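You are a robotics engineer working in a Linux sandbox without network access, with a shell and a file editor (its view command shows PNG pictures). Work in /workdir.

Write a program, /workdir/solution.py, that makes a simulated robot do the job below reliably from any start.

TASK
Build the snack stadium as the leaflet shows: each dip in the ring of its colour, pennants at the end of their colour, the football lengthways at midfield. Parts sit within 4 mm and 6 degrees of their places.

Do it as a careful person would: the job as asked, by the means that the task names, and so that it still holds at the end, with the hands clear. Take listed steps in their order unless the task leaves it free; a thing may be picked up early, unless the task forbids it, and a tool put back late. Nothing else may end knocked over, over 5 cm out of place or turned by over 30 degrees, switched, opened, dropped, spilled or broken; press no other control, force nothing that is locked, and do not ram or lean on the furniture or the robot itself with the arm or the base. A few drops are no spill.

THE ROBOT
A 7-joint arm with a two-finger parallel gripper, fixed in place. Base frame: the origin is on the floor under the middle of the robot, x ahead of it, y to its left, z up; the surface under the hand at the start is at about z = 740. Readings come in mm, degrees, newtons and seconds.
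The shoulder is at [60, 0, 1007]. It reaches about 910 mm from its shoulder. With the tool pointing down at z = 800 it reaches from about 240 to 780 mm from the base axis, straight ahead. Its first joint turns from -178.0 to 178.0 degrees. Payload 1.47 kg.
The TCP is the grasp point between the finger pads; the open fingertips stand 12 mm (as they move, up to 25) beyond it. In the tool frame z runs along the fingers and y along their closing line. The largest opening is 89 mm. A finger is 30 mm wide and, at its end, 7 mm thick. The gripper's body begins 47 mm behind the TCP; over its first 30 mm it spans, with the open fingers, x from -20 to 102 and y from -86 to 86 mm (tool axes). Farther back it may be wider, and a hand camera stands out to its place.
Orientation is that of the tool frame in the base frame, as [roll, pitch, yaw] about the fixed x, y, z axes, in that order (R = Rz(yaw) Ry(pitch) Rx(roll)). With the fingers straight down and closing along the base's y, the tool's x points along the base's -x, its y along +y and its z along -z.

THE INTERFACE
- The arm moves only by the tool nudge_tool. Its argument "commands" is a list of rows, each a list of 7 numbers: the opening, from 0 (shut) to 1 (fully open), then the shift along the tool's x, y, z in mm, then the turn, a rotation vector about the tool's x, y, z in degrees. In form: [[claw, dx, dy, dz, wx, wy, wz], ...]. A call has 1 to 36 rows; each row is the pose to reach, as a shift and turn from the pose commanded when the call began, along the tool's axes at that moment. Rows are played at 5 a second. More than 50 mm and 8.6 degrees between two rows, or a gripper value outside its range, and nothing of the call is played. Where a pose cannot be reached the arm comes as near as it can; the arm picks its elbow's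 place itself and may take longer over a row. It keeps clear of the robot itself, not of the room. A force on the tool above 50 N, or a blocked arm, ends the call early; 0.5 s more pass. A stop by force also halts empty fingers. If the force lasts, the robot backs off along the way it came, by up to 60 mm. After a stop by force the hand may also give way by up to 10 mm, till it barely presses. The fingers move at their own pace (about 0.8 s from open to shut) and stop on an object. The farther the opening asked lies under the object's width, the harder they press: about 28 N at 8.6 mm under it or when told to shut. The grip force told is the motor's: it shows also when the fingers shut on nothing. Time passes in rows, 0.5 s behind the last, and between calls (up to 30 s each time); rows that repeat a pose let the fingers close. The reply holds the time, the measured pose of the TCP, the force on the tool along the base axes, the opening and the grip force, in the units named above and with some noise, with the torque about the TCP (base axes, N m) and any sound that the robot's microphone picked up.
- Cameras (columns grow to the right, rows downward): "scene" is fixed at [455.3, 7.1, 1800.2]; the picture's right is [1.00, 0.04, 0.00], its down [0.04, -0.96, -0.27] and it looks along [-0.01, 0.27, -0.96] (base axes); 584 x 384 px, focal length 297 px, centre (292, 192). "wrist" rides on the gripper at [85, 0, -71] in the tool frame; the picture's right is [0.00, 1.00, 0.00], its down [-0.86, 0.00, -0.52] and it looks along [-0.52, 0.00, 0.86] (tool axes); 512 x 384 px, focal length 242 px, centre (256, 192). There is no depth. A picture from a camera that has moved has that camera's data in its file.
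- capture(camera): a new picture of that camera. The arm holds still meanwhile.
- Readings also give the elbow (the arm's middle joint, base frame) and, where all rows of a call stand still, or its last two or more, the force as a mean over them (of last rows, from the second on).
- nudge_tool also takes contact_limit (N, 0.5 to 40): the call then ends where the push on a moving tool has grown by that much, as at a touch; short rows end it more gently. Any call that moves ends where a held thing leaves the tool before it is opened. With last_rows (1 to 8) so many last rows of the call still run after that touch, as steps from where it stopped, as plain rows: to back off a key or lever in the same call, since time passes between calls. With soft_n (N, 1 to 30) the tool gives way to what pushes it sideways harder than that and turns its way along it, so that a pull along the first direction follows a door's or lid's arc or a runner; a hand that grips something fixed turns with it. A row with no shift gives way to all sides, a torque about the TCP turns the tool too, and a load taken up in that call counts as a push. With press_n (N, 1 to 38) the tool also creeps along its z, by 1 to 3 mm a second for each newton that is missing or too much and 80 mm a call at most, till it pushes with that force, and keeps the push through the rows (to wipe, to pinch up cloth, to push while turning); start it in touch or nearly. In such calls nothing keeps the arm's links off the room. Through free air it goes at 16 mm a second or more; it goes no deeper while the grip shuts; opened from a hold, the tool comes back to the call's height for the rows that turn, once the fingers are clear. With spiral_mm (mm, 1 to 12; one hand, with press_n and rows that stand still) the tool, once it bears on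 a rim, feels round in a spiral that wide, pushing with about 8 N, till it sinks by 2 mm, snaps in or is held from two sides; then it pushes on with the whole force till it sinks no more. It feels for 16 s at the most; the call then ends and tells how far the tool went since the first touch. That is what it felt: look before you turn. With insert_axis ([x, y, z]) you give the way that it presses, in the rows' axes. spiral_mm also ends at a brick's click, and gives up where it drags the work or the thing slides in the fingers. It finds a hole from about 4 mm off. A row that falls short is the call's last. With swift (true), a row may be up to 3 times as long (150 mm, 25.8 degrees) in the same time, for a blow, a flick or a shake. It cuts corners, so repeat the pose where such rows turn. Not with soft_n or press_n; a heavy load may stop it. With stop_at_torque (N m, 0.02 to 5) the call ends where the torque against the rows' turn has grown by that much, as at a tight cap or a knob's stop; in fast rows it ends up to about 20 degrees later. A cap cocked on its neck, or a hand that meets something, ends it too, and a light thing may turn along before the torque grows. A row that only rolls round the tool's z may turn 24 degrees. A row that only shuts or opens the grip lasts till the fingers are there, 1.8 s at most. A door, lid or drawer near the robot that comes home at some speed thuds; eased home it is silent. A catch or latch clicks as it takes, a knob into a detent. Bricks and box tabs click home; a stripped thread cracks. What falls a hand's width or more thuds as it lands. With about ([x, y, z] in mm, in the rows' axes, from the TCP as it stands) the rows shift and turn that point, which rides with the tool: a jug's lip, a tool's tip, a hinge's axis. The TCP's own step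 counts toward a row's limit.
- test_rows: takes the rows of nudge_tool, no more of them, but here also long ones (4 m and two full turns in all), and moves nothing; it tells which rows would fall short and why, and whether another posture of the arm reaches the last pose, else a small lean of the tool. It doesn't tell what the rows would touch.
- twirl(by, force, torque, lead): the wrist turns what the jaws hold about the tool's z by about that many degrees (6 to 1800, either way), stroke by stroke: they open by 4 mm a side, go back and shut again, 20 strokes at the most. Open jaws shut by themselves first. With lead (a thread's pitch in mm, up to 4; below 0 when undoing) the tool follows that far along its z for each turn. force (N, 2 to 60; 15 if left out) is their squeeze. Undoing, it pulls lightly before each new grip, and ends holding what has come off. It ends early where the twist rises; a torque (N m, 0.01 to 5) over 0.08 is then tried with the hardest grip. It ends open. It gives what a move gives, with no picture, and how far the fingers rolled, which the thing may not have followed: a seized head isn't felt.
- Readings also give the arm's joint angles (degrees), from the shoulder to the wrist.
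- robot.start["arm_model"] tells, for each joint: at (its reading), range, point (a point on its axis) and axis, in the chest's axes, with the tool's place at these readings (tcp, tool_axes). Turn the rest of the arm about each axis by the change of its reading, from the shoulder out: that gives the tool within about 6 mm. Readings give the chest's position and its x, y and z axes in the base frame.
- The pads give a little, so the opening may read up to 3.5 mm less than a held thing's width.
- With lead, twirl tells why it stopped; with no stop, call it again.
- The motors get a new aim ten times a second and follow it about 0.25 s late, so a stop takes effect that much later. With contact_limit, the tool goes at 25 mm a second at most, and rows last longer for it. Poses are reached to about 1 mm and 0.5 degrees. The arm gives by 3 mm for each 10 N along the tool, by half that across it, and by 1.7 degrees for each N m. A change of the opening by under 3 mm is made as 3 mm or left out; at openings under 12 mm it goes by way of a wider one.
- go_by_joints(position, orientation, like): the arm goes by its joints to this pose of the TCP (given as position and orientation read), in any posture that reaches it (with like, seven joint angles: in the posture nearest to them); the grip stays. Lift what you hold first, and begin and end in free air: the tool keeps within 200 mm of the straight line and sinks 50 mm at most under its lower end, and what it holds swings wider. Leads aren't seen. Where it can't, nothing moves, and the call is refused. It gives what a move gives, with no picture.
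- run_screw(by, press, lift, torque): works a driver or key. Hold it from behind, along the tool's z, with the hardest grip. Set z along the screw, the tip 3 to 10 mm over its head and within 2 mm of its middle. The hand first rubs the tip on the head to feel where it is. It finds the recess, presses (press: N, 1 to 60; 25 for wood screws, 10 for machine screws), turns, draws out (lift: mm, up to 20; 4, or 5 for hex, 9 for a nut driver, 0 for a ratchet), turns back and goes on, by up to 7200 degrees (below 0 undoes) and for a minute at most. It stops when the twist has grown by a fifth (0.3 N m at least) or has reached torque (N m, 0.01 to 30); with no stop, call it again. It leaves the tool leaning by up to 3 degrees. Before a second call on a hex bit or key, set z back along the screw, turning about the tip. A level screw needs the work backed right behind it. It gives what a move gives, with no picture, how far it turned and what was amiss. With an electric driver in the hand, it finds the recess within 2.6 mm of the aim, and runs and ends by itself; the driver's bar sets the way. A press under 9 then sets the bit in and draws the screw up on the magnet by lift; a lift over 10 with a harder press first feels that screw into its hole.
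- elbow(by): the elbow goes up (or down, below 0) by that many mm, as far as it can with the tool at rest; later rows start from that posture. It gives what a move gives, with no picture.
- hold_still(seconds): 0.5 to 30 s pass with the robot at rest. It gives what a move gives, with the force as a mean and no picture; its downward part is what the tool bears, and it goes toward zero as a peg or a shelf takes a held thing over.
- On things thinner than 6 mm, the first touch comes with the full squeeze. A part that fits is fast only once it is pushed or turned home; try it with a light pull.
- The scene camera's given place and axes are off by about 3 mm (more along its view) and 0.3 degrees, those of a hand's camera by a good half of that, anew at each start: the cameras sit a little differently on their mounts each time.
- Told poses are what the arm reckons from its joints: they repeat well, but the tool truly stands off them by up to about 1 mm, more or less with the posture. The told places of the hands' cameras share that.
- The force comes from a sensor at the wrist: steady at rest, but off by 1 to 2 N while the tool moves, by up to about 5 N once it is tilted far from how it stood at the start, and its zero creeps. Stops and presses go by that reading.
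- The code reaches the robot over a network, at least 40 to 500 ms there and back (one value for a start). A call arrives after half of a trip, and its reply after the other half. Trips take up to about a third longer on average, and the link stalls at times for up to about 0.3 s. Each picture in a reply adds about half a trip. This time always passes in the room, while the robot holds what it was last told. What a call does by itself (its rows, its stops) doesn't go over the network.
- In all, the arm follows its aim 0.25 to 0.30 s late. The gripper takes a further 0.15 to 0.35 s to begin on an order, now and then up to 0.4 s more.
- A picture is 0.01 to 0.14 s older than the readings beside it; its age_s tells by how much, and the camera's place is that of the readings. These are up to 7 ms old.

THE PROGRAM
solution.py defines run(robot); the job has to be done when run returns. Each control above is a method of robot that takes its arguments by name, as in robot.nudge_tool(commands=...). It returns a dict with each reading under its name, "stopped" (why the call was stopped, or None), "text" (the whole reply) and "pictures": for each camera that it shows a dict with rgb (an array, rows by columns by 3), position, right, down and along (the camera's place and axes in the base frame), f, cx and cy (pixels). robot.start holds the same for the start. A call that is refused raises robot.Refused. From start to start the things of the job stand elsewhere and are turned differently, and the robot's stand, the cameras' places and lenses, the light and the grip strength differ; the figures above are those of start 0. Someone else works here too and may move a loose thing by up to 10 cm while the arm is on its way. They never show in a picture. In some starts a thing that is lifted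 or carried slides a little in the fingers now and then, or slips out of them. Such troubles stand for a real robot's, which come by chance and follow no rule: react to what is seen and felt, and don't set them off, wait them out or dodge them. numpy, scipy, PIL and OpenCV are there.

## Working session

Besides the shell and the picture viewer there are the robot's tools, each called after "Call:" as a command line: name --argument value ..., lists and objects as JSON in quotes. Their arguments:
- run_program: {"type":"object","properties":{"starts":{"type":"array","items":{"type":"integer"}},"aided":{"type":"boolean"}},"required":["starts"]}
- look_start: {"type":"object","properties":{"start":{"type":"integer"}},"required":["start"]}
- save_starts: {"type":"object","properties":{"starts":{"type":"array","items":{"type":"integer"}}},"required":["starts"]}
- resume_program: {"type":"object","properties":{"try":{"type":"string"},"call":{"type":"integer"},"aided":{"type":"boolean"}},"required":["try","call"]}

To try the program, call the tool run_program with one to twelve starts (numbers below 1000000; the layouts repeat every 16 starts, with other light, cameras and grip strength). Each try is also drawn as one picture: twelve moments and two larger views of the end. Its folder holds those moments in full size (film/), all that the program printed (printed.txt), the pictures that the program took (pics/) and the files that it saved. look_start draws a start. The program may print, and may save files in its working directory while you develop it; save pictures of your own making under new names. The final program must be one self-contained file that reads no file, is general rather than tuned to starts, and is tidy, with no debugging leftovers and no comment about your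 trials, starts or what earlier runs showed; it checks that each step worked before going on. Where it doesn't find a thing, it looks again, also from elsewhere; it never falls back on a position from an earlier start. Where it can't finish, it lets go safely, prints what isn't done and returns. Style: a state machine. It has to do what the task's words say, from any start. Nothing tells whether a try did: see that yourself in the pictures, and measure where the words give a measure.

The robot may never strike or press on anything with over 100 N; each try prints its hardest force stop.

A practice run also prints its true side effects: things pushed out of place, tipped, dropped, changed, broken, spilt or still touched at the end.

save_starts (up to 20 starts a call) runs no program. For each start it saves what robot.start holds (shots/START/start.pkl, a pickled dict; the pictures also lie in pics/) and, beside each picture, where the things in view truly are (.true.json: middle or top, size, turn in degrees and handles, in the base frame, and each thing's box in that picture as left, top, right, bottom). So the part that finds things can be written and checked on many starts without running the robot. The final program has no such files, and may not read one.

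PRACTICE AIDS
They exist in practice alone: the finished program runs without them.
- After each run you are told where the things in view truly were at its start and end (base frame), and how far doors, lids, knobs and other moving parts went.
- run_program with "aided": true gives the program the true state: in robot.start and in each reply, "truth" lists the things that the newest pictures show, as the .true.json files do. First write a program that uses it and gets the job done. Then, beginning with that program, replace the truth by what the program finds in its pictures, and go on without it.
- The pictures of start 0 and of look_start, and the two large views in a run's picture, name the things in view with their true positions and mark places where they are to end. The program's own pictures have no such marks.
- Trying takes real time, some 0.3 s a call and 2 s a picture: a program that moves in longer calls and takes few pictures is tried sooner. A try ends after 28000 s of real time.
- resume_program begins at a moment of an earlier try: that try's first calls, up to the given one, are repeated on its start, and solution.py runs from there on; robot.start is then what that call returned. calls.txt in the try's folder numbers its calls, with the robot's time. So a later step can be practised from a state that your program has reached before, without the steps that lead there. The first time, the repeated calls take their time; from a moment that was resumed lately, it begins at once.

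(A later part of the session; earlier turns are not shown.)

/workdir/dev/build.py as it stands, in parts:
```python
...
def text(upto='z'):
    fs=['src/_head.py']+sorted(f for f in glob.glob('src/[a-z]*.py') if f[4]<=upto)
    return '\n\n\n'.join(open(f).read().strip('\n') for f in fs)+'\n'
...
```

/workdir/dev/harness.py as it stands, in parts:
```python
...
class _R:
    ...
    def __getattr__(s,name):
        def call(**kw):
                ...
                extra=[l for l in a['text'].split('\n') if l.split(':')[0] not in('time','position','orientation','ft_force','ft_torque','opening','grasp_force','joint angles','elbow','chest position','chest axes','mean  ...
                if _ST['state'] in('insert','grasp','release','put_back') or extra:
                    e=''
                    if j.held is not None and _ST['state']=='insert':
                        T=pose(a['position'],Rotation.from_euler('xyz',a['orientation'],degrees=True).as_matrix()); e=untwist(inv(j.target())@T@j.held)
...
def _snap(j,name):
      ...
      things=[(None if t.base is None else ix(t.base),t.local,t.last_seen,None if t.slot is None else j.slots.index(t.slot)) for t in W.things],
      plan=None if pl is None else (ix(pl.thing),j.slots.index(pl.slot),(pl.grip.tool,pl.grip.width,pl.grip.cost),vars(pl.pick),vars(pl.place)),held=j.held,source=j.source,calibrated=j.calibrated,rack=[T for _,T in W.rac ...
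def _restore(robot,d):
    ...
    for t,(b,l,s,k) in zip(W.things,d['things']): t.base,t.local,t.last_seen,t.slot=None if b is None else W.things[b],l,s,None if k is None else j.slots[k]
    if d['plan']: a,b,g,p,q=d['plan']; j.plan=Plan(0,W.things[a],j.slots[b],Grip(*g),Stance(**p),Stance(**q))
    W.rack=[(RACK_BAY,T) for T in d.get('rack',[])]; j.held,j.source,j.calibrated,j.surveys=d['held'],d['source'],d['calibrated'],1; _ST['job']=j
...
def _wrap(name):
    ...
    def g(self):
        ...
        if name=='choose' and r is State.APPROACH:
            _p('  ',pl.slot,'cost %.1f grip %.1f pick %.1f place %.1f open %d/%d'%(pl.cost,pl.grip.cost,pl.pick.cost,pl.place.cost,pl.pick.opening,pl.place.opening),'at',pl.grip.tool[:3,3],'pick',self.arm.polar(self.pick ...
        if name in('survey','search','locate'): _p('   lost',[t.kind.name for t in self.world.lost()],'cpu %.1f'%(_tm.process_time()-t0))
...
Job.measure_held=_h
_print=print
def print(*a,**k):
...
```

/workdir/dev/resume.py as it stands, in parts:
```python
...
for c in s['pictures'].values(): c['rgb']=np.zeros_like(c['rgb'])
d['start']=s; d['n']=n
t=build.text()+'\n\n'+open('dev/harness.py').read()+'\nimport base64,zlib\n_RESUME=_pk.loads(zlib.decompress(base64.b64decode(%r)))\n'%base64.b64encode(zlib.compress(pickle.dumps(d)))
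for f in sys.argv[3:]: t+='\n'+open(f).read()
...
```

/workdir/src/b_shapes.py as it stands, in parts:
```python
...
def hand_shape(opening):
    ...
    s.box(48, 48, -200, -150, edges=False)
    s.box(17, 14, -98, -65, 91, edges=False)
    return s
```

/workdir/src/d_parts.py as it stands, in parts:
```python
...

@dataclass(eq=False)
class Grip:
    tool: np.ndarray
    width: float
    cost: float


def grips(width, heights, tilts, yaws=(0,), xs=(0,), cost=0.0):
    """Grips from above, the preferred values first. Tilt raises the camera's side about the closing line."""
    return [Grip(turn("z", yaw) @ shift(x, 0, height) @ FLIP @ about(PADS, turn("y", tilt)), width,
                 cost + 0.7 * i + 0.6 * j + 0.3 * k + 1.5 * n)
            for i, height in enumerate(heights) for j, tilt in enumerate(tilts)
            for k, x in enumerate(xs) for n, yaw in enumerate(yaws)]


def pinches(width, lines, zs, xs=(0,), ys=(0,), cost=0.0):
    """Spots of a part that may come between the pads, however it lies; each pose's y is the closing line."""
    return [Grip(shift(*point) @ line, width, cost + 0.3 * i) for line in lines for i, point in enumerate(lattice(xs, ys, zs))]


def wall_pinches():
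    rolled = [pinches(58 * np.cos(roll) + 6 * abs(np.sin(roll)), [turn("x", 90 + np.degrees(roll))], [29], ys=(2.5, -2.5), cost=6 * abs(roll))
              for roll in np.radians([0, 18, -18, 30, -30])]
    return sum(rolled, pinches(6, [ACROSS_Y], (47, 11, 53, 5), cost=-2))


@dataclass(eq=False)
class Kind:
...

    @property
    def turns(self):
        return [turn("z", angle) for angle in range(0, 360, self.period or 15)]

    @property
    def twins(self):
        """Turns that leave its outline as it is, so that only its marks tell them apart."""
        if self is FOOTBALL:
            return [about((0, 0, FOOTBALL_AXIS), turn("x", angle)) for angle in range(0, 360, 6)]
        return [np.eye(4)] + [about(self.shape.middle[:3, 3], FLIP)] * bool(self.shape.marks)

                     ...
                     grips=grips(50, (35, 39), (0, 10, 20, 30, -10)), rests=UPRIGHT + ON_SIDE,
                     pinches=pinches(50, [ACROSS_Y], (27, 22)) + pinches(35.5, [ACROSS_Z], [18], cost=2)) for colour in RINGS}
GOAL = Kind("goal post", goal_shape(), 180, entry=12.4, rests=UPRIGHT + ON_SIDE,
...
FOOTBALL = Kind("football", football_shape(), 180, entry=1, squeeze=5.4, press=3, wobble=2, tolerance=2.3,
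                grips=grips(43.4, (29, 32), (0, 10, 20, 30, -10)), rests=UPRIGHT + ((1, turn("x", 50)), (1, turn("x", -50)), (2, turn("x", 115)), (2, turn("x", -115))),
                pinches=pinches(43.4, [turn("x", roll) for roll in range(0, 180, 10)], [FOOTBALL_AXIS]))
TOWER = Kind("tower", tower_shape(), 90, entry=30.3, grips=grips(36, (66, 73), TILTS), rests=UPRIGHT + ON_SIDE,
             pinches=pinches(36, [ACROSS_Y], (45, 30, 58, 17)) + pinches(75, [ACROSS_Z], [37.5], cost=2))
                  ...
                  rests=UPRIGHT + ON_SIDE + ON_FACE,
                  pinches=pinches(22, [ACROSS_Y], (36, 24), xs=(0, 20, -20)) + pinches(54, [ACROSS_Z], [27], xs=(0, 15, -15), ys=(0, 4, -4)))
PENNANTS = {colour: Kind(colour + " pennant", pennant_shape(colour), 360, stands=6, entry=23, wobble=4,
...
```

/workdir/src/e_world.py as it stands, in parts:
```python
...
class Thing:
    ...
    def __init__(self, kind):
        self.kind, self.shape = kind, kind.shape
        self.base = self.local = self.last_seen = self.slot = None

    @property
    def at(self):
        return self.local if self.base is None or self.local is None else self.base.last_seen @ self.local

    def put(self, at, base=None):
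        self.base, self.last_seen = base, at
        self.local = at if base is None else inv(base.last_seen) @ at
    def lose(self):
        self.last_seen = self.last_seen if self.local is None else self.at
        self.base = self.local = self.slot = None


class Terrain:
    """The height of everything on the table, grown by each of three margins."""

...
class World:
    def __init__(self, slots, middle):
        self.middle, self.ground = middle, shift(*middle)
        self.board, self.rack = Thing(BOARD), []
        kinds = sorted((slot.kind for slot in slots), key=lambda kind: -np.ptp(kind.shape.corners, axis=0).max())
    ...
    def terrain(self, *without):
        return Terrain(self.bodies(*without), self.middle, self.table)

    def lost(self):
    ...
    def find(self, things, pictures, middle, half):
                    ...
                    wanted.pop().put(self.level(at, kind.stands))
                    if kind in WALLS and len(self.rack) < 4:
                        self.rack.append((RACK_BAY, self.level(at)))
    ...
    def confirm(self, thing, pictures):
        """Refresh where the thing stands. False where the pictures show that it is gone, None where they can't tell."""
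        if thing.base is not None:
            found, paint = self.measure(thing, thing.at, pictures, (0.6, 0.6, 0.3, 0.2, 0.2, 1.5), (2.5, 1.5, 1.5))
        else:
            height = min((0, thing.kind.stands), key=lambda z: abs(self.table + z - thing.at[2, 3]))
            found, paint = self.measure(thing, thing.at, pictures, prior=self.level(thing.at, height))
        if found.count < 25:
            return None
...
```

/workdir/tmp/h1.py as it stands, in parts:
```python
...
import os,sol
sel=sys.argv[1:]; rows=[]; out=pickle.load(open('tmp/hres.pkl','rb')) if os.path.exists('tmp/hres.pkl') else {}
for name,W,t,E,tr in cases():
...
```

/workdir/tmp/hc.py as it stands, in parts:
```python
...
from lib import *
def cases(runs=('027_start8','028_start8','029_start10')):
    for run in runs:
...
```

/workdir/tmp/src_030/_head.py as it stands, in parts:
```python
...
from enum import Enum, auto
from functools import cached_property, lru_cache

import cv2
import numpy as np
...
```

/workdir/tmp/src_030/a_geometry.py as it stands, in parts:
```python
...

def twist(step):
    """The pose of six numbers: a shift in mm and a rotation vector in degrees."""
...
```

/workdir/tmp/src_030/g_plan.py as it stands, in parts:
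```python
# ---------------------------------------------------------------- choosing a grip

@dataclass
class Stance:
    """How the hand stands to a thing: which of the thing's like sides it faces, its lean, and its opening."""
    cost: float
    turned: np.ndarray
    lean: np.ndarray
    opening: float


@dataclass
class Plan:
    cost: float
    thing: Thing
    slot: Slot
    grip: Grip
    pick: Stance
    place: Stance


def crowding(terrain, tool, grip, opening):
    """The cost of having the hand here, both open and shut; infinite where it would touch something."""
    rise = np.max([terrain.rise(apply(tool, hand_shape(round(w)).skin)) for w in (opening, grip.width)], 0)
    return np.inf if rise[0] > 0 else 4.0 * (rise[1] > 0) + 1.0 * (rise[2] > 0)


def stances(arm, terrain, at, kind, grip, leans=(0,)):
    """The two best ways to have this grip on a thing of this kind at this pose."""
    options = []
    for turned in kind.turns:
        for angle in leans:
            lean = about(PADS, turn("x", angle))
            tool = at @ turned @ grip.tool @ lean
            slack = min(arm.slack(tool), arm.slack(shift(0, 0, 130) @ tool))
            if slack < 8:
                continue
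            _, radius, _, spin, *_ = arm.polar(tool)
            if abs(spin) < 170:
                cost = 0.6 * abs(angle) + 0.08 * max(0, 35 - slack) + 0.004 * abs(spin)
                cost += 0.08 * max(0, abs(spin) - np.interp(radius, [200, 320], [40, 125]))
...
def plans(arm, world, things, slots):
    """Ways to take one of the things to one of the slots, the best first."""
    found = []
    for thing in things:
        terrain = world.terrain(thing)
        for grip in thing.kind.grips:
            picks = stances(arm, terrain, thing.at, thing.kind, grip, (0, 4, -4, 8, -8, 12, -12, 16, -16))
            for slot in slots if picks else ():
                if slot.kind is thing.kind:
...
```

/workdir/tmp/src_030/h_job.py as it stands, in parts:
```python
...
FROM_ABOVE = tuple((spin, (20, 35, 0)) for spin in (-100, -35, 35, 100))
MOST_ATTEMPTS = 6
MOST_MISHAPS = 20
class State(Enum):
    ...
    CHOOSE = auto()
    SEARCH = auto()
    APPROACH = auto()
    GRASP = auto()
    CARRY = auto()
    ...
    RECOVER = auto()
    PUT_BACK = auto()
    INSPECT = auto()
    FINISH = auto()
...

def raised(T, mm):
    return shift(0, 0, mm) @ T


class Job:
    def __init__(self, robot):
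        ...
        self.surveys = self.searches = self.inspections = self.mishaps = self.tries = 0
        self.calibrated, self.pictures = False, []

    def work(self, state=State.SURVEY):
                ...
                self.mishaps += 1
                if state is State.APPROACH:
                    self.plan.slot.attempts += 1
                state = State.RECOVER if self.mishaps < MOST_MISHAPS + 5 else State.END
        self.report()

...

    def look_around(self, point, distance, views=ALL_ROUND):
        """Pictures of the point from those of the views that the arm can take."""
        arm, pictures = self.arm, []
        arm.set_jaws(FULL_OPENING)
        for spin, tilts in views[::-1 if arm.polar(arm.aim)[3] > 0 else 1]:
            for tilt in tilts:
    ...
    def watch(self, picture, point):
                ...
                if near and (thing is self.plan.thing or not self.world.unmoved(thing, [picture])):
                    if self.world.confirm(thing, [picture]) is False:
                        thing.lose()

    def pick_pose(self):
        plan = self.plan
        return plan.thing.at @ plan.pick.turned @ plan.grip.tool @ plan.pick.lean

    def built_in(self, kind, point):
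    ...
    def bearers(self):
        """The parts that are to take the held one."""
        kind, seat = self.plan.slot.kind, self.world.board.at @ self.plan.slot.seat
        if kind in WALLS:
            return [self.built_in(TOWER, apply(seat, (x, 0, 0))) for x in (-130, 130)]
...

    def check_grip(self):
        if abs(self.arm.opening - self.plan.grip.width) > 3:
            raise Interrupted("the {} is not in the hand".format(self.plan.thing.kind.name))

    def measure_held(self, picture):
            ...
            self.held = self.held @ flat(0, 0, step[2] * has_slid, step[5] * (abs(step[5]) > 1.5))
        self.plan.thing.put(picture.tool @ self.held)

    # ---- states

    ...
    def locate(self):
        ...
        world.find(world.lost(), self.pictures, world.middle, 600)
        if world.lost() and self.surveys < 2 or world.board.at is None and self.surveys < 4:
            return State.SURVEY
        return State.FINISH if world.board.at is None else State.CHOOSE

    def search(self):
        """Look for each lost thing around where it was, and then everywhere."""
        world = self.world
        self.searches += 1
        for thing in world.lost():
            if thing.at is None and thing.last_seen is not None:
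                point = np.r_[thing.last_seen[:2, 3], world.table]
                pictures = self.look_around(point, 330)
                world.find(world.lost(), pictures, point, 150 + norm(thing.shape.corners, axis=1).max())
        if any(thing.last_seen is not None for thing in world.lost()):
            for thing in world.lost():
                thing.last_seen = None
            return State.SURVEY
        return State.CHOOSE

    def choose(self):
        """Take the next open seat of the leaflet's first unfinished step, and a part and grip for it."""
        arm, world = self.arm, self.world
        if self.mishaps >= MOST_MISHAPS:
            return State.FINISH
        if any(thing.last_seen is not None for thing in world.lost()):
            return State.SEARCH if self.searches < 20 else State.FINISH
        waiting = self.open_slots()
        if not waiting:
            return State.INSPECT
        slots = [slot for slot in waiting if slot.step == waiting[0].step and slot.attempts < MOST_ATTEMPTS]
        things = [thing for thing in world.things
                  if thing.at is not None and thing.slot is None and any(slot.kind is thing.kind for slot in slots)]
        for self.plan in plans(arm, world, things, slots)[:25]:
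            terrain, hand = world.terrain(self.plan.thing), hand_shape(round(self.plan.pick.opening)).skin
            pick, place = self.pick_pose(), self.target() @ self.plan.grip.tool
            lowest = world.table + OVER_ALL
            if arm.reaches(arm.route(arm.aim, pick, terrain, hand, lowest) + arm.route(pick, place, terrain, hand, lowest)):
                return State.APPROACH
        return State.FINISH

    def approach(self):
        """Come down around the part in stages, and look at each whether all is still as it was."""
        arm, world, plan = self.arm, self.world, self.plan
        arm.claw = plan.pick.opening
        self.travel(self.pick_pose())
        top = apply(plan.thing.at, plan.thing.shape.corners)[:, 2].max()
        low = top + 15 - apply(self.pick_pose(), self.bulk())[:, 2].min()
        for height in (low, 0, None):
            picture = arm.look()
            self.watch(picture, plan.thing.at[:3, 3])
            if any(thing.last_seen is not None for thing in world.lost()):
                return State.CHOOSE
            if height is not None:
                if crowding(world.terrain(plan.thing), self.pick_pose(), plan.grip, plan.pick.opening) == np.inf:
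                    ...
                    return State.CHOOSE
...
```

```bash
cd /workdir && PYTHONPATH=dev python - <<'E'
from ed import *
sub('src/_head.py','from functools import cached_property, lru_cache\n','from functools import cached_property, lru_cache\nfrom itertools import chain, islice, product\n')
sub('src/b_shapes.py','''    s.box(17, 14, -98, -65, 91, edges=False)
''','''    s.box(17, 14, -98, -65, 91, edges=False)
    s.skin = np.concatenate([s.skin] + [circle(r, z, n=60) for r, z in ((100, -207), (124, -247), (100, -290))])
''')
f='src/d_parts.py'
sub(f,'''    width: float
    cost: float

''','''    width: float
    cost: float
    makeshift: bool = False


@dataclass(eq=False)
class Pinch:
    """A spot of a part that may come between the pads, however it lies. Line has its y along the closing line."""
    line: np.ndarray
    width: float
    cost: float
    skew: float = 0             # how far along the line's z the two touched spots lie off it

''')
cut(f,'def pinches(','@dataclass(eq=False)\nclass Kind','''def pinches(width, lines, zs, xs=(0,), ys=(0,), cost=0.0):
    return [Pinch(shift(*point) @ line, width, cost + 0.3 * i) for line in lines for i, point in enumerate(lattice(xs, ys, zs))]


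def wall_pinches():
    """By its faces, by its long edges, or across those edges at a slant."""
    slanted = [Pinch(shift(0, 0, WALL_HEIGHT / 2) @ turn("x", 90 + side * np.degrees(roll)), WALL_HEIGHT * np.cos(roll) + 6 * np.sin(roll),
                     6 * roll, WALL_HEIGHT / 2 * np.sin(roll) - 3 * np.cos(roll)) for roll in (0.3, 0.5) for side in (1, -1)]
    return pinches(6, [ACROSS_Y], (47, 11, 53, 5)) + pinches(WALL_HEIGHT, [ACROSS_Z], [WALL_HEIGHT / 2]) + slanted


''')
sub(f,'pinches(50, [ACROSS_Y], (27, 22))','pinches(49, [ACROSS_Y], (27, 22))')
sub(f,'xs=(0, 15, -15), ys=(0, 4, -4))','xs=(0, 15, -15))')
sub(f,'''                grips=grips(43.4, (29, 32), (0, 10, 20, 30, -10)), rests=UPRIGHT + ((1, turn("x", 50)), (1, turn("x", -50)), (2, turn("x", 115)), (2, turn("x", -115))),
''','''                grips=grips(43.4, (29, 32), (0, 10, 20, 30, -10)),
                rests=[(abs(roll) / 60, turn("x", roll)) for roll in (0, 60, -60, 120, -120)],
''')
f='src/e_world.py'
sub(f,'''        self.base = self.local = self.last_seen = self.slot = None

''','''        self.base = self.local = self.last_seen = self.slot = None
        self.unsure = False

''')
sub(f,'''    def put(self, at, base=None):
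        self.base, self.last_seen = base, at''','''    @property
    def centre(self):
        return (self.last_seen if self.at is None else self.at)[:3] @ self.shape.middle[:, 3]

    @property
    def tumbled(self):
        return self.at[2, 2] < np.cos(np.radians(9))

    def put(self, at, base=None, unsure=False):
        self.base, self.last_seen, self.unsure = base, at, unsure''')
sub(f,'''        self.base = self.local = self.slot = None


''','''        self.base = self.local = self.slot = None
        self.unsure = False


''')
sub(f,'''        self.board, self.rack = Thing(BOARD), []''','''        self.board, self.rack, self.footprints = Thing(BOARD), [], []''')
sub(f,'''        return Terrain(self.bodies(*without), self.middle, self.table)
''','''        ghosts = [(thing.shape, thing.last_seen) for thing in self.lost() if thing.last_seen is not None and thing not in without]
        return Terrain(self.bodies(*without) + ghosts, self.middle, self.table)

    def free_spots(self, terrain, shoulder, most=6):
        """Roomy spots within easy reach, each with a cost. Only the table between the things found on it counts as safe."""
        grid = self.middle[:2] + lattice(span(-600, 600, 15), span(-600, 600, 15))
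        sides = ConvexHull(np.concatenate(self.footprints)[:, :2]).equations
        grid = grid[(grid @ sides[:, :2].T + sides[:, 2]).max(1) < -25]
        empty = (terrain.maps[0] < self.table + 1.5).astype(np.uint8)
        room = terrain.CELL * cv2.distanceTransform(empty, cv2.DIST_L2, 5)[tuple(terrain.cells(grid).T)]
        costs = 0.06 * (100 - room).clip(0) + 0.015 * (abs(norm(grid - shoulder[:2], axis=1) - 470) - 70).clip(0)
        spots = []
        for i in np.argsort(costs):
            if len(spots) < most and all(norm(grid[i] - spot) > 70 for _, spot in spots):
                spots.append((costs[i], grid[i]))
        return spots
''')
sub(f,'''                    if kind in WALLS and len''','''                    self.footprints.append(apply(at, kind.shape.corners[kind.shape.corners[:, 2] < 3] if kind not in WALLS else [(0, 0, 0)]))
                    if kind in WALLS and len''')
sub(f,'''        if thing.base is not None:
            found, paint = self.measure(thing, thing.at, pictures, (0.6, 0.6, 0.3, 0.2, 0.2, 1.5), (2.5, 1.5, 1.5))
        else:
            height = min((0, thing.kind.stands), key=lambda z: abs(self.table + z - thing.at[2, 3]))
            found, paint = self.measure(thing, thing.at, pictures, prior=self.level(thing.at, height))
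''','''        standing = self.level(thing.at, min((0, thing.kind.stands), key=lambda z: abs(self.table + z - thing.at[2, 3])))
        if thing.base is not None:
            found, paint = self.measure(thing, thing.at, pictures, (0.6, 0.6, 0.3, 0.2, 0.2, 1.5), (2.5, 1.5, 1.5))
        elif max(gap(standing, thing.at)) < 4 or not thing.kind.grips:
            found, paint = self.measure(thing, thing.at, pictures, prior=standing)
        else:
            found, paint = fit(thing.shape, thing.at, pictures, (1, 1, 0.3, 0.5, 0.5, 1), self.bodies(thing), shift(*thing.centre)), 1
''')
open('src/g_plan.py','w').write('''# ---------------------------------------------------------------- choosing a grip

FACINGS = [turn("y", angle) @ turn("z", spin) for angle in range(0, 360, 15) for spin in (0, 180)]
WALL_LEAN = 7.0


@dataclass
class Stance:
    """How the hand stands to a thing: which of the thing's like sides it faces, its lean, and its opening."""
    cost: float
    turned: np.ndarray
    lean: np.ndarray
    opening: float
    back: float = 0             # how far the open hand has to draw back along its fingers before it can rise


@dataclass
class Plan:
    cost: float
    thing: Thing
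    slot: Slot
    grip: Grip
    pick: Stance
    place: Stance
    rest: np.ndarray = None     # where the part is to be put down, if not in its seat


def crowding(terrain, tool, grip, opening):
    """The cost of having the hand here, both open and shut; infinite where it would touch something."""
    rise = np.max([terrain.rise(apply(tool, hand_shape(round(w)).skin)) for w in (opening, grip.width)], 0)
    return np.inf if rise[0] > 0 else 4.0 * (rise[1] > 0) + 1.0 * (rise[2] > 0)


def slant(tool):
    """The cost of holding the hand this far from upright."""
    degrees = np.degrees(np.arccos(np.clip(-tool[2, 2], -1, 1)))
    return 0.004 * max(0, degrees - 35) ** 2 if degrees < 87 else np.inf


def stances(arm, terrain, at, turns, grip, leans=(0,)):
    """The two best ways to have this grip on a thing at this pose, which may be turned in any of these ways."""
    options = []
    for turned in turns:
        for angle in leans if slant(at @ turned @ grip.tool) < np.inf else ():
            lean = about(PADS, turn("x", angle))
            tool = at @ turned @ grip.tool @ lean
            slack = min(arm.slack(tool), arm.slack(shift(0, 0, 130) @ tool))
            if slack < 8:
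                continue
            _, radius, _, spin, *_ = arm.polar(tool)
            if abs(spin) < 170 and arm.wrist_room(tool) > -40:
                cost = slant(tool) + 0.6 * abs(angle) + 0.08 * max(0, 35 - slack) + 0.05 * max(0, -arm.wrist_room(tool))
                cost += 0.004 * abs(spin) + 0.08 * max(0, abs(spin) - np.interp(radius, [200, 320], [40, 125]))
                openings = [min(grip.width + room + 0.6 * abs(angle), FULL_OPENING) for room in (20, 14, 9)]
                options.append(min((Stance(cost + 0.8 * i + crowding(terrain, tool, grip, opening), turned, lean, opening)
                                    for i, opening in enumerate(openings)), key=lambda stance: stance.cost))
            break
    return sorted((stance for stance in options if stance.cost < np.inf), key=lambda stance: stance.cost)[:2]


def grazes(shape, held, opening, margin):
    """Whether the hand comes this near to a part that stands so in the tool frame."""
    return hand_shape(round(opening)).depth(apply(held, shape.skin)).max() > -margin


def drawn_back(terrain, shape, at, tool, opening):
    """How far the open hand has to draw back along its fingers before it can rise clear of the part; None if it can't."""
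    for back in range(0, 90, 8):
        T = tool @ shift(0, 0, -back)
        if grazes(shape, inv(T) @ at, opening, 1) or terrain.rise(apply(T, hand_shape(round(opening)).skin))[0] > 0:
            return None
        if not any(grazes(shape, inv(raised(T, mm)) @ at, opening, 3) for mm in range(8, 200, 6)):
            return back
    return None


def plans(arm, world, thing, slots):
    """Ways to take the thing to one of the slots with one of its own grips."""
    terrain, kind = world.terrain(thing), thing.kind
    for grip in kind.grips:
        picks = stances(arm, terrain, thing.at, kind.turns, grip, (0, 4, -4, 8, -8, 12, -12, 16, -16))
        for slot in slots if picks else ():
            for pick, place in product(picks, stances(arm, terrain, world.board.at @ slot.seat, kind.turns, grip)):
                yield Plan(grip.cost + pick.cost + place.cost + 3 * slot.attempts, thing, slot, grip, pick, place)


def makeshift_grips(terrain, thing):
    """Every pinch from every side, with as much of the pads on the part as the fingertips' room allows."""
    for turned, pinch in product(thing.kind.turns, thing.kind.pinches):
        at, tip = thing.at @ turned, fingertip(pinch.width)
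        slope, tips = abs((at @ pinch.line)[2, 1]), lattice([-15, 15], np.outer((1, -1), pinch.width / 2 + np.array([0, 7])).ravel(), [tip])
        for facing in FACINGS if slope < 0.65 else ():
            rising, skew = (at @ pinch.line @ facing)[2, :3], pinch.skew * facing[2, :3] * np.sign(facing[2, 2])
            for share in (0, 0.4, 0.65, 0.8, 0.9) if rising[2] < -0.25 else ():
                tool = pinch.line @ facing @ shift(*skew) @ shift(15 * share * np.clip(4 * rising[0], -1, 1), 0, 11 * (1 - share) - tip)
                if terrain.rise(apply(at @ tool, tips))[0] <= 0:
                    yield turned, Grip(tool, pinch.width, pinch.cost + 10 * slope + 4 * share, True)
                    break


def leaning_places(arm, world, terrain, kind, slots):
    """A wall can be stood on end against a tower, where one of its own grips gets at it."""
    onward = sorted(((grip.cost + place.cost, grip) for grip, slot in product(kind.grips, slots)
                     for place in stances(arm, terrain, world.board.at @ slot.seat, kind.turns, grip)[:1]), key=lambda pair: pair[0])
    foot = shift(26 + (DECK + TOWER_HEIGHT) * np.tan(np.radians(WALL_LEAN)), 0, 0.4) @ turn("y", -WALL_LEAN)
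    for (_, on_end), yaw in product(ON_SIDE, (90, -90)):
        stood, places = foot @ flat(0, 0, kind.shape.corners[:, 0].max(), yaw) @ on_end @ inv(kind.shape.middle), []
        for x, y in CORNERS:
            for outward in (bearing((x, 0)), bearing((0, y))):
                at = world.board.at @ flat(x, y, 0, outward) @ stood
                costs = (cost + pick.cost for cost, grip in onward for pick in stances(arm, terrain, at, kind.turns, grip))
                places += [(0.5 * cost, at, None) for cost in islice(costs, 1)]
        yield 0, places


def resting_places(arm, world, terrain, kind, slots):
    """Groups of (cost, pose, slot) in which a part may be put down; each comes with the regrips that it leaves to do."""
    if kind in WALLS:
        yield from leaning_places(arm, world, terrain, kind, slots)
    if kind in PENNANTS.values():
        yield 0, [(3.0 * bool(yaw), world.board.at @ slot.seat @ turn("z", yaw), slot) for slot in slots for yaw in range(0, 360, 15)]
    spots = world.free_spots(terrain, arm.shoulder)
    for regrips, lying in kind.rests:
        lying = lying @ inv(kind.shape.middle)
        poses = [(cost, world.level(flat(*spot, 0, yaw), -apply(lying, kind.shape.corners)[:, 2].min()) @ lying)
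                 for cost, spot in spots for yaw in range(0, 360, 30)]
        yield regrips, [(cost + 4 * max(0, at[:2, 2] @ unit(at[:2, 3] - arm.shoulder[:2])), at, None) for cost, at in poses]


def rightings(arm, world, thing, slots):
    """Ways to take a part that lies anyhow, and to put it down so that it is nearer to standing; the likeliest come first."""
    terrain, kind = world.terrain(thing), thing.kind
    groups = [(regrips, [place for place in places if terrain.rise(apply(raised(place[1], 2), kind.shape.skin))[0] <= 0 or place[2]])
              for regrips, places in resting_places(arm, world, terrain, kind, slots)]
    options = [(8 + 12 * regrips + grip.cost + 5 * abs((places[0][1] @ grip.tool)[2, 1]), turned, grip, places)
               for turned, grip in makeshift_grips(terrain, thing) for regrips, places in groups if places]
    options = [(cost + slant(thing.at @ turned @ grip.tool) + slant(places[0][1] @ grip.tool), cost, turned, grip, places)
               for cost, turned, grip, places in options]
    for guess, cost, turned, grip, places in sorted(options, key=lambda option: option[0]):
        lowest = apply(places[0][1] @ grip.tool, hand_shape(round(grip.width)).corners)[:, 2].min()
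        picks = stances(arm, terrain, thing.at, [turned], grip) if guess < np.inf and lowest > world.table + 2 else []
        if picks and not grazes(kind.shape, inv(grip.tool), grip.width + 4, 0.5):
            found = [Plan(cost + picks[0].cost + extra + place.cost, thing, slot or slots[0], grip, picks[0], place, None if slot else at)
                     for extra, at, slot in places for place in stances(arm, terrain, at, [np.eye(4)], grip)]
            yield from sorted(found, key=lambda plan: plan.cost)[:3]
''')
sub('src/h_job.py','''def raised(T, mm):
    return shift(0, 0, mm) @ T


''','')
sub('src/a_geometry.py','''def twist(step):''','''def raised(T, mm):
    return shift(0, 0, mm) @ T


def twist(step):''')
E
```

```text
(no output)
```

```bash
cd /workdir && PYTHONPATH=dev python - <<'E'
from ed import *
f='src/g_plan.py'
sub(f,'''        yield 0, [(3.0 * bool(yaw), world.board.at @ slot.seat @ turn("z", yaw), slot) for slot in slots for yaw in range(0, 360, 15)]
''','''        yield 0, [(3.0 * bool(yaw), world.board.at @ slot.seat @ turn("z", yaw), slot) for slot in slots for yaw in range(0, 360, 20)]
''')
sub(f,'''            found = [Plan(cost + picks[0].cost + extra + place.cost, thing, slot or slots[0], grip, picks[0], place, None if slot else at)
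                     for extra, at, slot in places for place in stances(arm, terrain, at, [np.eye(4)], grip)]
''','''            found = []
            for extra, at, slot in places:
                seat = at if slot is None else world.board.at @ slot.seat
                found += [Plan(cost + picks[0].cost + extra + place.cost, thing, slot or slots[0], grip, picks[0], place, None if slot else at)
                          for place in stances(arm, terrain, seat, [inv(seat) @ at], grip)]
''')
f='src/h_job.py'
sub(f,'''    SEARCH = auto()
''','''    SEARCH = auto()
    EXAMINE = auto()
''')
sub(f,'''    PUT_BACK = auto()
''','''    SET_DOWN = auto()
''')
sub(f,'''        self.calibrated, self.pictures = False, []
''','''        self.calibrated, self.pictures, self.failed_picks = False, [], []
''')
sub(f,'''                if state is State.APPROACH:
                    self.plan.slot.attempts += 1
                state = State.RECOVER if self.mishaps < MOST_MISHAPS + 5 else State.END
''','''                if state in (State.APPROACH, State.GRASP):
                    self.failed_picks.append(self.pick_pose())
                state = State.RECOVER if self.mishaps < MOST_MISHAPS else State.FINISH if self.mishaps < MOST_MISHAPS + 3 else State.END
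''')
sub(f,'''    def look_around(self, point, distance, views=ALL_ROUND):
        """Pictures of the point from those of the views that the arm can take."""
        arm, pictures = self.arm, []
        arm.set_jaws(FULL_OPENING)
        for spin, tilts in views[::-1 if arm.polar(arm.aim)[3] > 0 else 1]:''','''    def look_around(self, point, distance, views=ALL_ROUND):
        """Pictures of the point from those of the views that the arm can take."""
        arm, pictures = self.arm, []
        arm.set_jaws(FULL_OPENING)
        for spin, tilts in sorted(views, reverse=bool(arm.polar(arm.aim)[3] > 0)):''')
sub(f,'''    def pick_pose(self):
        plan = self.plan
        return plan.thing.at @ plan.pick.turned @ plan.grip.tool @ plan.pick.lean
''','''    def pick_pose(self, plan=None):
        plan = plan or self.plan
        return plan.thing.last_seen @ plan.pick.turned @ plan.grip.tool @ plan.pick.lean

    def options(self, things, slots):
        """Plans in the order in which to try them: a part that has tumbled comes first, and a pick that has failed late."""
        arm, world = self.arm, self.world

        def ranked(*sources):
            return sorted(chain(*sources), key=lambda plan: plan.cost + 6 * sum(max(gap(T, self.pick_pose(plan))) < 10 for T in self.failed_picks))

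        seats = {thing: [slot for slot in slots if slot.kind is thing.kind] for thing in things}
        for thing in things:
            if thing.tumbled:
                yield from ranked(plans(arm, world, thing, seats[thing]), islice(rightings(arm, world, thing, seats[thing]), 60))[:60]
        upright = [thing for thing in things if not thing.tumbled]
        yield from ranked(*(plans(arm, world, thing, seats[thing]) for thing in upright))[:25]
        for thing in upright:
            yield from ranked(islice(rightings(arm, world, thing, seats[thing]), 30))

    def feasible(self):
        """Whether the hand gets round the part at both ends of the plan, and the arm can follow."""
        arm, world, plan = self.arm, self.world, self.plan
        terrain, shape = world.terrain(plan.thing), plan.thing.shape
        pick, place = self.pick_pose(), self.target() @ plan.grip.tool
        if plan.grip.makeshift or plan.thing.tumbled:
            plan.pick.back = drawn_back(terrain, shape, plan.thing.at, pick, plan.pick.opening)
        if plan.grip.makeshift:
            plan.place.back = drawn_back(terrain, shape, self.target(), place, plan.place.opening)
        if plan.pick.back is None or plan.place.back is None:
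            return False
        hand, lowest = hand_shape(round(plan.pick.opening)).skin, world.table + OVER_ALL
        return arm.reaches(arm.route(arm.aim, pick, terrain, hand, lowest) + arm.route(pick, place, terrain, hand, lowest))
''')
sub(f,'''        kind, seat = self.plan.slot.kind, self.world.board.at @ self.plan.slot.seat
        bearers = [inv''','''        if self.plan.rest is not None:
            return self.plan.rest @ self.plan.place.turned
        kind, seat = self.plan.slot.kind, self.world.board.at @ self.plan.slot.seat
        bearers = [inv''')
sub(f,'''    def check_grip(self):
        if abs(self.arm.opening - self.plan.grip.width) > 3:
''','''    def gripping(self):
        return abs(self.arm.opening - self.plan.grip.width) < 3 + 1.5 * self.plan.grip.makeshift

    def check_grip(self):
        if not self.gripping():
''')
sub(f,'''        self.plan.thing.put(picture.tool @ self.held)

''','''        if self.plan.grip.makeshift:
            found = fit(kind.shape, picture.tool @ self.held, [picture], (1.5, 0.4, 1.5, 1, 5, 1), frame=picture.tool @ shift(*PADS))
            self.held = inv(picture.tool) @ found.at if found.support > 0.5 else self.held
        self.plan.thing.put(picture.tool @ self.held)

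    def give_up_part(self):
        """Turn the plan into one that returns the held part to where it was taken from."""
        plan = self.plan
        plan.rest, plan.place, self.tries = self.source @ inv(plan.pick.turned), plan.pick, 0
        return State.CARRY

''')
cut(f,'''        if world.lost() and self.surveys < 2''','''    def approach(self):''','''        if world.lost() and self.surveys < 2 or world.board.at is None and self.surveys < 4:
            return State.SURVEY
        for thing in world.lost():
            found = world.hunt(thing, self.pictures, world.middle, 250) if thing.kind.grips and world.board.at is not None else None
            if found is not None:
                thing.put(found, unsure=True)
        return State.FINISH if world.board.at is None else State.CHOOSE

    def search(self):
        """Look for a lost thing around where it was, standing or lying, and then everywhere."""
        world = self.world
        self.searches += 1
        thing = next(thing for thing in world.lost() if thing.last_seen is not None)
        point = np.r_[thing.centre[:2], world.table]
        pictures = self.look_around(point, 330)
        thing.last_seen = None
        world.find(world.lost(), pictures, point, 150 + norm(thing.shape.corners, axis=1).max())
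        for spread in (70, 170) if thing.kind.grips else ():
            found = world.hunt(thing, pictures, point, spread, thing.at)
            if found is not None:
                thing.put(found, unsure=True)
                break
        return State.SURVEY if thing.at is None else State.CHOOSE

    def examine(self):
        """Look closely, also at its ends, how a part lies that was found again or put down by the way."""
        world = self.world
        thing = next(thing for thing in world.things if thing.unsure)
        views, heading = list(ALL_ROUND), bearing(thing.at[:3, 2]) - bearing(thing.centre - self.arm.shoulder)
        for spin in (wrap(heading), wrap(heading + 180)) if thing.tumbled and thing.kind is TOWER else ():
            views.append((spin, (-20, -8)) if abs(spin) < 110 else (wrap(spin + 180), (64, 52)))
        pictures = self.look_around(thing.centre, 300 if thing.kind in WALLS else 240, views)
        found = world.hunt(thing, pictures, thing.centre, 25, thing.at)
        if found is None:
            thing.lose()
        else:
            thing.put(found)
        return State.CHOOSE

    def choose(self):
        """Take the next open seat of the leaflet's first unfinished step, and a part and grip for it."""
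        world = self.world
        if any(thing.unsure for thing in world.things):
            return State.EXAMINE
        if any(thing.last_seen is not None for thing in world.lost()):
            return State.SEARCH if self.searches < 20 else State.FINISH
        waiting = self.open_slots()
        if not waiting:
            return State.INSPECT
        slots = [slot for slot in waiting if slot.step == waiting[0].step and slot.attempts < MOST_ATTEMPTS]
        things = [thing for thing in world.things
                  if thing.at is not None and thing.slot is None and any(slot.kind is thing.kind for slot in slots)]
        for self.plan in self.options(things, slots):
            if self.feasible():
                self.plan.thing.last_seen = self.plan.thing.at
                return State.APPROACH
        return State.FINISH

''')
sub(f,'''        return plan.thing.last_seen @ plan.pick.turned''','''        return plan.thing.seen @ plan.pick.turned''')
sub(f,'''                self.plan.thing.last_seen = self.plan.thing.at
''','')
sub('src/e_world.py','''    @property
    def centre(self):
        return (self.last_seen if self.at is None else self.at)[:3] @ self.shape.middle[:, 3]
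''','''    @property
    def seen(self):
        return self.last_seen if self.at is None else self.at

    @property
    def centre(self):
        return self.seen[:3] @ self.shape.middle[:, 3]
''')
sub('src/e_world.py','''        self.last_seen = self.last_seen if self.local is None else self.at
''','''        self.last_seen = self.seen
''')
cut(f,'''    def approach(self):''','''    def grasp(self):''','''    def approach(self):
        """Come down around the part in stages, and look at each whether all is still as it was."""
        arm, world, plan = self.arm, self.world, self.plan
        arm.claw, back = plan.pick.opening, shift(0, 0, -plan.pick.back)
        top = apply(plan.thing.at, plan.thing.shape.corners)[:, 2].max()
        low = top + 15 - apply(self.pick_pose() @ back, self.bulk())[:, 2].min()
        self.travel(self.pick_pose() @ back)
        for stage in [(low, back)] + [(0, back)] * bool(plan.pick.back) + [(0, np.eye(4)), None]:
            self.watch(arm.look(), plan.thing.at[:3, 3])
            if any(thing.last_seen is not None for thing in world.lost()):
                return self.withdraw()
            if stage is not None:
                if crowding(world.terrain(plan.thing), raised(self.pick_pose(), 0.5), plan.grip, plan.pick.opening) == np.inf:
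                    plan.slot.attempts += 0.25
                    return self.withdraw()
                self.lower(raised(self.pick_pose(), stage[0]) @ stage[1])
        distance, angle = gap(arm.at, self.pick_pose())
        if distance > 4 or angle > 5:
            plan.slot.attempts += 0.25
            return self.withdraw()
        return State.GRASP

    def withdraw(self):
        """Draw the open hand back out of a pick that it can't rise from."""
        depth = self.plan.pick.back + (inv(self.pick_pose()) @ self.arm.aim)[2, 3]
        if self.plan.pick.back and 1 < depth and gap(self.arm.aim, self.pick_pose())[0] < self.plan.pick.back:
            self.arm.settle(straight(self.arm.aim, self.arm.aim @ shift(0, 0, -depth), 12))
        return State.CHOOSE

''')
sub(f,'''        plan.slot.attempts += 1
        self.source''','''        plan.slot.attempts += 0.5 if plan.grip.makeshift else 1
        self.source''')
sub(f,'''        if plan.thing.kind in (GOAL, TOWER, *WALLS) and norm(offset[:2]) < 3 and offset[2] < plan.thing.kind.entry - 3:
            return State.INSERT
        if arm.play(straight(arm.aim, raised(arm.aim, 30), 10), touch=5):
            return State.PUT_BACK
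''','''        seated = plan.rest is None and norm(offset[:2]) < 3 and offset[2] < plan.thing.kind.entry - 3
        if seated and plan.thing.kind in (GOAL, TOWER, *WALLS):
            return State.INSERT
        if arm.play(straight(arm.aim, raised(arm.aim, 30), 10), touch=5):
            self.failed_picks.append(self.pick_pose())
            self.give_up_part()
            return State.SET_DOWN
''')
sub(f,'''        self.check_grip()
        return State.ALIGN

''','''        self.check_grip()
        return State.ALIGN if self.plan.rest is None else State.SET_DOWN

''')
sub(f,'''[picture]) is False:
                return State.PUT_BACK''','''[picture]) is False:
                return self.give_up_part()''')
sub(f,'''        return (inv(seat) @ self.arm.at @ self.held)[2, 3]

    def entered''','''        return (self.arm.at @ self.held - seat)[2, 3]

    def entered''')
sub(f,'State.ALIGN if self.tries < 5 else State.PUT_BACK','State.ALIGN if self.tries < 5 else self.give_up_part()')
cut(f,'''    def let_go(self, opening):''','''    def verify(self):''','''    def let_go(self, unsure=False):
        """Open the hand and draw it up clear of the part."""
        arm, thing, stance = self.arm, self.plan.thing, self.plan.place
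        thing.put(arm.at @ self.held, unsure=unsure)
        self.held = None
        arm.set_jaws(stance.opening)
        top, clear = apply(thing.at, thing.shape.corners)[:, 2].max(), arm.aim @ shift(0, 0, -stance.back)
        arm.settle(straight(arm.aim, clear, 10) + straight(clear, raised(clear, max(0, top + 30 - apply(clear, self.bulk())[:, 2].min())), 15))

    def release(self):
        self.let_go()
        return State.VERIFY

''')
cut(f,'''    def put_back(self):''','''    def inspect(self):''','''    def set_down(self):
        """Lower the held part onto its resting place till it is borne."""
        arm, rest = self.arm, self.target()
        for height in (35, 10):
            self.measure_held(arm.look())
            if self.height_over(rest) > height and arm.play(straight(arm.aim, self.place_pose(height), 12) + [self.place_pose(height)] * 3, 4):
                break
        else:
            arm.play(straight(arm.aim, self.place_pose(-5), 3), 2.5)
        if self.height_over(rest) > 5 and rest[2, 2] > 0.99:
            self.press_home(rest)
        self.let_go(unsure=True)
        return State.CHOOSE

    def recover(self):
        """Back away upward, and carry on with the part if it is still in the hand."""
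        arm = self.arm
        arm.rest()
        if self.held is not None and not self.gripping():
            self.plan.thing.put(arm.at @ self.held)
            self.plan.thing.lose()
            self.held = None
            arm.set_jaws(self.plan.pick.opening)
        if self.held is None and self.plan is not None and self.plan.thing.seen is not None:
            self.withdraw()
        arm.settle(straight(arm.aim, self.above(arm.aim, self.terrain()), 15))
        if self.held is None:
            return State.CHOOSE
        self.tries += 1
        return State.CARRY if self.tries < 3 else self.give_up_part()

''')
cut(f,'''    def finish(self):''','''    def report(self):''','''    def finish(self):
        """Put down what is still in the hand, and lift the hand clear."""
        arm = self.arm
        if self.held is not None:
            lowest = apply(arm.aim, self.bulk())[:, 2].min()
            arm.play(straight(arm.aim, raised(arm.aim, self.world.table - lowest), 6), 3)
            self.let_go()
        arm.settle(straight(arm.aim, self.above(arm.aim, self.terrain())))
        return State.END

''')
sub(f,'MOST_ATTEMPTS = 6','MOST_ATTEMPTS = 8')
# harness
f='dev/harness.py'
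sub(f,"vars(pl.pick),vars(pl.place))","vars(pl.pick),vars(pl.place),pl.grip.makeshift,pl.rest),unsure=[t.unsure for t in W.things],footprints=W.footprints")
sub(f,"held=j.held,source=j.source,calibrated=j.calibrated,rack","held=j.held,source=j.source,calibrated=j.calibrated,rack") if 0 else None
s=open(f).read()
s=s.replace("vars(pl.pick),vars(pl.place),pl.grip.makeshift,pl.rest),unsure=[t.unsure for t in W.things],footprints=W.footprints,held","vars(pl.pick),vars(pl.place),pl.grip.makeshift,pl.rest),unsure=[t.unsure for t in W.things],footprints=W.footprints,held")
s=s.replace("if d['plan']: a,b,g,p,q=d['plan']; j.plan=Plan(0,W.things[a],j.slots[b],Grip(*g),Stance(**p),Stance(**q))","""if d['plan']: a,b,g,p,q,m,r=(*d['plan'],False,None)[:7]; j.plan=Plan(0,W.things[a],j.slots[b],Grip(*g,m),Stance(**p),Stance(**q),r)
    for t,u in zip(W.things,d.get('unsure',[])): t.unsure=u
    W.footprints=d.get('footprints') or d['feet']""")
s=s.replace("if _ST['state'] in('insert','grasp','release','put_back') or extra:","if _ST['state'] in('insert','grasp','release','set_down') or extra:").replace("_ST['state']=='insert':","_ST['state'] in('insert','set_down'):")
s=s.replace("""'at',pl.grip.tool[:3,3],""","""'at',pl.grip.tool[:3,3],'w',round(pl.grip.width),'REST %s u%s'%(pl.rest[:3,3].round(),pl.rest[:3,2]) if pl.rest is not None else '','back',pl.pick.back,pl.place.back,""")
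s=s.replace("_print=print","""_hunt=World.hunt
def _hu(self,thing,pictures,point,spread,guess=None):
    t0=_tm.process_time(); T=_hunt(self,thing,pictures,point,spread,guess)
    _p('     hunt',thing.kind.name,spread,'pics',len(pictures),None if T is None else '%s u%s marks %s'%((T@thing.shape.middle)[:3,3].round(1),T[:3,2],np.round([mark_match(thing.shape,T@w,pictures,self.bodies(thing)) for w in thing.kind.twins[:2]],2)),'cpu %.0f'%(_tm.process_time()-t0),[(np.round(q['centre'],1).tolist(),q.get('tilt')) for q in (_LOG[-1]['truth'] or []) if T is not None and norm(q['centre']-(T@thing.shape.middle)[:3,3])<25]); return T
World.hunt=_hu
_print=print""")
open(f,'w').write(s)
s=open('dev/lib.py').read()
s=s.replace("if d['plan']: a,b,g,p,q=d['plan']; j.plan=Plan(0,W.things[a],j.slots[b],Grip(*g),Stance(**p),Stance(**q))","if d['plan']: a,b,g,p,q,m,r=(*d['plan'],False,None)[:7]; j.plan=Plan(0,W.things[a],j.slots[b],Grip(*g,m),Stance(**p),Stance(**q),r)\n    W.footprints=d.get('footprints') or feet(run)")
s+='''def feet(run):
    S=snaps(run); d=next(S[n] for n in sorted(S) if S[n]['state']=='choose'); W=World(leaflet_steps(),d['middle'])
    if run[-6:]=='start8' and run[:3]!='026': return feet('026_start8')
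    if run[-7:]=='start10' and run[:3]!='026': return feet('026_start10')
    return [apply(s,t.shape.corners[t.shape.corners[:,2]<3] if t.kind not in WALLS else [(0,0,0)]) for t,(b,l,s,k) in zip(W.things,d['things']) if s is not None]
'''
open('dev/lib.py','w').write(s)
s=open('dev/resume.py').read()
s=s.replace("d['start']=s;","from lib import feet\nif not d.get('footprints'): d['feet']=feet(run)\nd['start']=s;")
open('dev/resume.py','w').write(s)
E
grep -n "unsure=\[" dev/harness.py | cut -c1-300; cat > tmp/r1.py <<'E'
import sys; sys.path.insert(0,'dev')
from hc import *
res=pickle.load(open('tmp/hres.pkl','rb')); sel=sys.argv[1:]
for name,W,t,E,tr in cases():
    if sel and not any(name.startswith(s) for s in sel) or res[name][1] is None: continue
    run=[r for r in('027_start8','028_start8','029_start10') if r[:3]==name[:3]][0]
    j=job(run,min(snaps(run))); W.footprints=j.world.footprints; W.middle=j.world.middle; j.world=W; t.put(res[name][1]); j.arm.reaches=lambda p:True
    for o,(n,T,s) in zip(W.things,E[0]['things']):
        if s: o.slot=min((q for q in j.slots if q.kind is o.kind),key=lambda q:norm((W.board.at@q.seat-T)[:2,3]))
    slots=[s for s in j.open_slots() if s.kind is t.kind]; t0=time.time(); k=0; n=0
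    print(name,t.kind.name,t.centre.round(),'u',t.at[:3,2])
    for j.plan in j.options([t],slots):
        n+=1
        if j.feasible():
            p=j.plan; tl=lambda T:np.degrees(np.arccos(-T[2,2])); pk,pl=j.pick_pose(),j.target()@p.grip.tool
            print('   #%d cost %.1f grip %.1f w%.0f'%(n,p.cost,p.grip.cost,p.grip.width),'pad',apply(p.grip.tool,PADS).round(),'pick %.1f tilt %.0f cam%+.1f back %d'%(p.pick.cost,tl(pk),pk[2,0],p.pick.back),'place %.1f tilt %.0f back %d'%(p.place.cost,tl(pl),p.place.back),'seat' if p.rest is None else (p.rest[:3,3].round(),p.rest[:3,2].round(1)),'%.1fs'%(time.time()-t0)); k+=1
            if k==1: break
    else: print('   none',n,'%.1fs'%(time.time()-t0))
E
python tmp/r1.py
```

```text
35:      plan=None if pl is None else (ix(pl.thing),j.slots.index(pl.slot),(pl.grip.tool,pl.grip.width,pl.grip.cost),vars(pl.pick),vars(pl.place),pl.grip.makeshift,pl.rest),unsure=[t.unsure for t in W.things],footprints=W.footprints,held=j.held,source=j.source,calibrated=j.calibrated,rack=[T for _,T
027.1 yellow dip [478. 216. 763.] u [-0.77  0.64  0.06]
   #1 cost 19.0 grip 3.5 w49 pad [-7. -0. 26.] pick 5.7 tilt 43 cam-0.7 back 0 place 0.7 tilt 45 back 0 (array([ 664., -119.,  738.]), array([0., 0., 1.])) 2.8s
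027.2 white dip [459.   6. 758.] u [ 0.01 -0.01  1.  ]
   #1 cost 1.0 grip 0.0 w50 pad [ 0. -0. 23.] pick 0.0 tilt 1 cam-0.0 back 0 place 1.0 tilt 0 back 0 seat 0.9s
027.6 goal post [533. 437. 749.] u [-0.83  0.54 -0.11]
   #1 cost 21.6 grip 1.1 w28 pad [ 2.  0. 12.] pick 0.3 tilt 6 cam+0.1 back 0 place 0.1 tilt 0 back 0 (array([566., 121., 754.]), array([-1.,  0.,  0.])) 3.0s
027.7 football [ 549. -133.  759.] u [ 0.04 -0.01  1.  ]
   #1 cost 22.0 grip 8.5 w43 pad [-6. -8. 32.] pick 2.7 tilt 39 cam+0.4 back 8 place 0.2 tilt 41 back 0 (array([589.,  16., 743.]), array([0., 0., 1.])) 1.3s
027.8 tower [  8. 400. 758.] u [-1.    0.03  0.  ]
   #1 cost 10.9 grip 1.6 w36 pad [-8. -0. 45.] pick 0.7 tilt 45 cam-0.7 back 0 place 0.5 tilt 45 back 0 (array([589., -44., 740.]), array([0., 0., 1.])) 2.3s
027.9 tower [388. 569. 758.] u [-0.23 -0.97  0.01]
   #1 cost 17.9 grip 2.3 w36 pad [ 8.  0. 60.] pick 7.5 tilt 60 cam+0.9 back 0 place 0.1 tilt 30 back 0 (array([589., -44., 740.]), array([0., 0., 1.])) 2.4s
027.10 tower [200. 533. 758.] u [ 0.95  0.31 -0.  ]
   #1 cost 27.2 grip 2.0 w75 pad [ 6.  2. 38.] pick 5.1 tilt 16 cam+0.3 back 0 place 0.0 tilt 15 back 0 (array([589.,  38., 757.]), array([ 0., -1.,  0.])) 1.6s
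028.1 short wall [144. 618. 772.] u [ 0.37 -0.49  0.79]
   #1 cost 7.8 grip 0.7 w6 pad [15. -0. 46.] pick 1.2 tilt 38 cam+0.1 back 24 place 5.9 tilt 8 back 0 seat 3.1s
028.2 short wall [112. 643. 773.] u [ 0.37 -0.48  0.79]
   #1 cost 6.8 grip 0.7 w6 pad [15. -0. 46.] pick 0.2 tilt 38 cam+0.1 back 24 place 5.9 tilt 8 back 0 seat 3.0s
028.3 scoreboard [580. 175. 751.] u [-0.51 -0.86 -0.01]
   #1 cost 24.8 grip 2.7 w54 pad [ 2. 11. 27.] pick 1.6 tilt 45 cam+0.7 back 0 place 0.4 tilt 45 back 0 (array([469.,  88., 784.]), array([ 0., -1.,  0.])) 2.9s
028.4 blue pennant [627. 256. 747.] u [ 0.3   0.95 -0.02]
   #1 cost 24.8 grip 6.8 w12 pad [ -5. -16.  64.] pick 4.9 tilt 34 cam-0.5 back 0 place 5.1 tilt 60 back 0 seat 1.6s
028.5 orange pennant [852. 276. 747.] u [-0.99 -0.13 -0.01]
   none 0 0.7s
028.6 blue pennant [691. 292. 747.] u [-0.38  0.92  0.02]
   #1 cost 18.5 grip 5.3 w12 pad [ -3. -16.  69.] pick 2.8 tilt 44 cam-0.7 back 0 place 2.5 tilt 45 back 8 seat 3.3s
028.7 orange pennant [710. 338. 751.] u [ 0.88 -0.47  0.01]
   none 0 0.4s
029.1 long wall [139. 617. 777.] u [ 0. -0.  1.]
   #1 cost 2.7 grip 0.3 w6 pad [12. -0. 42.] pick 1.1 tilt 22 cam+0.4 back 0 place 1.3 tilt 22 back 0 seat 0.8s
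029.2 long wall [242. 529. 769.] u [-0.92  0.22 -0.32]
   #1 cost 25.4 grip 3.2 w58 pad [ 0. -2. 29.] pick 6.6 tilt 29 cam-0.4 back 16 place 4.5 tilt 68 back 0 (array([165., 394., 877.]), array([-0.7,  0.7,  0. ])) 1.3s
029.3 short wall [ 76. 667. 777.] u [ 0. -0.  1.]
   #1 cost 6.9 grip 0.7 w6 pad [15. -0. 46.] pick 1.1 tilt 8 cam+0.1 back 0 place 5.0 tilt 8 back 0 seat 0.8s
029.4 short wall [ 17. 711. 755.] u [-0.69  0.53 -0.49]
   none 0 1.7s
```

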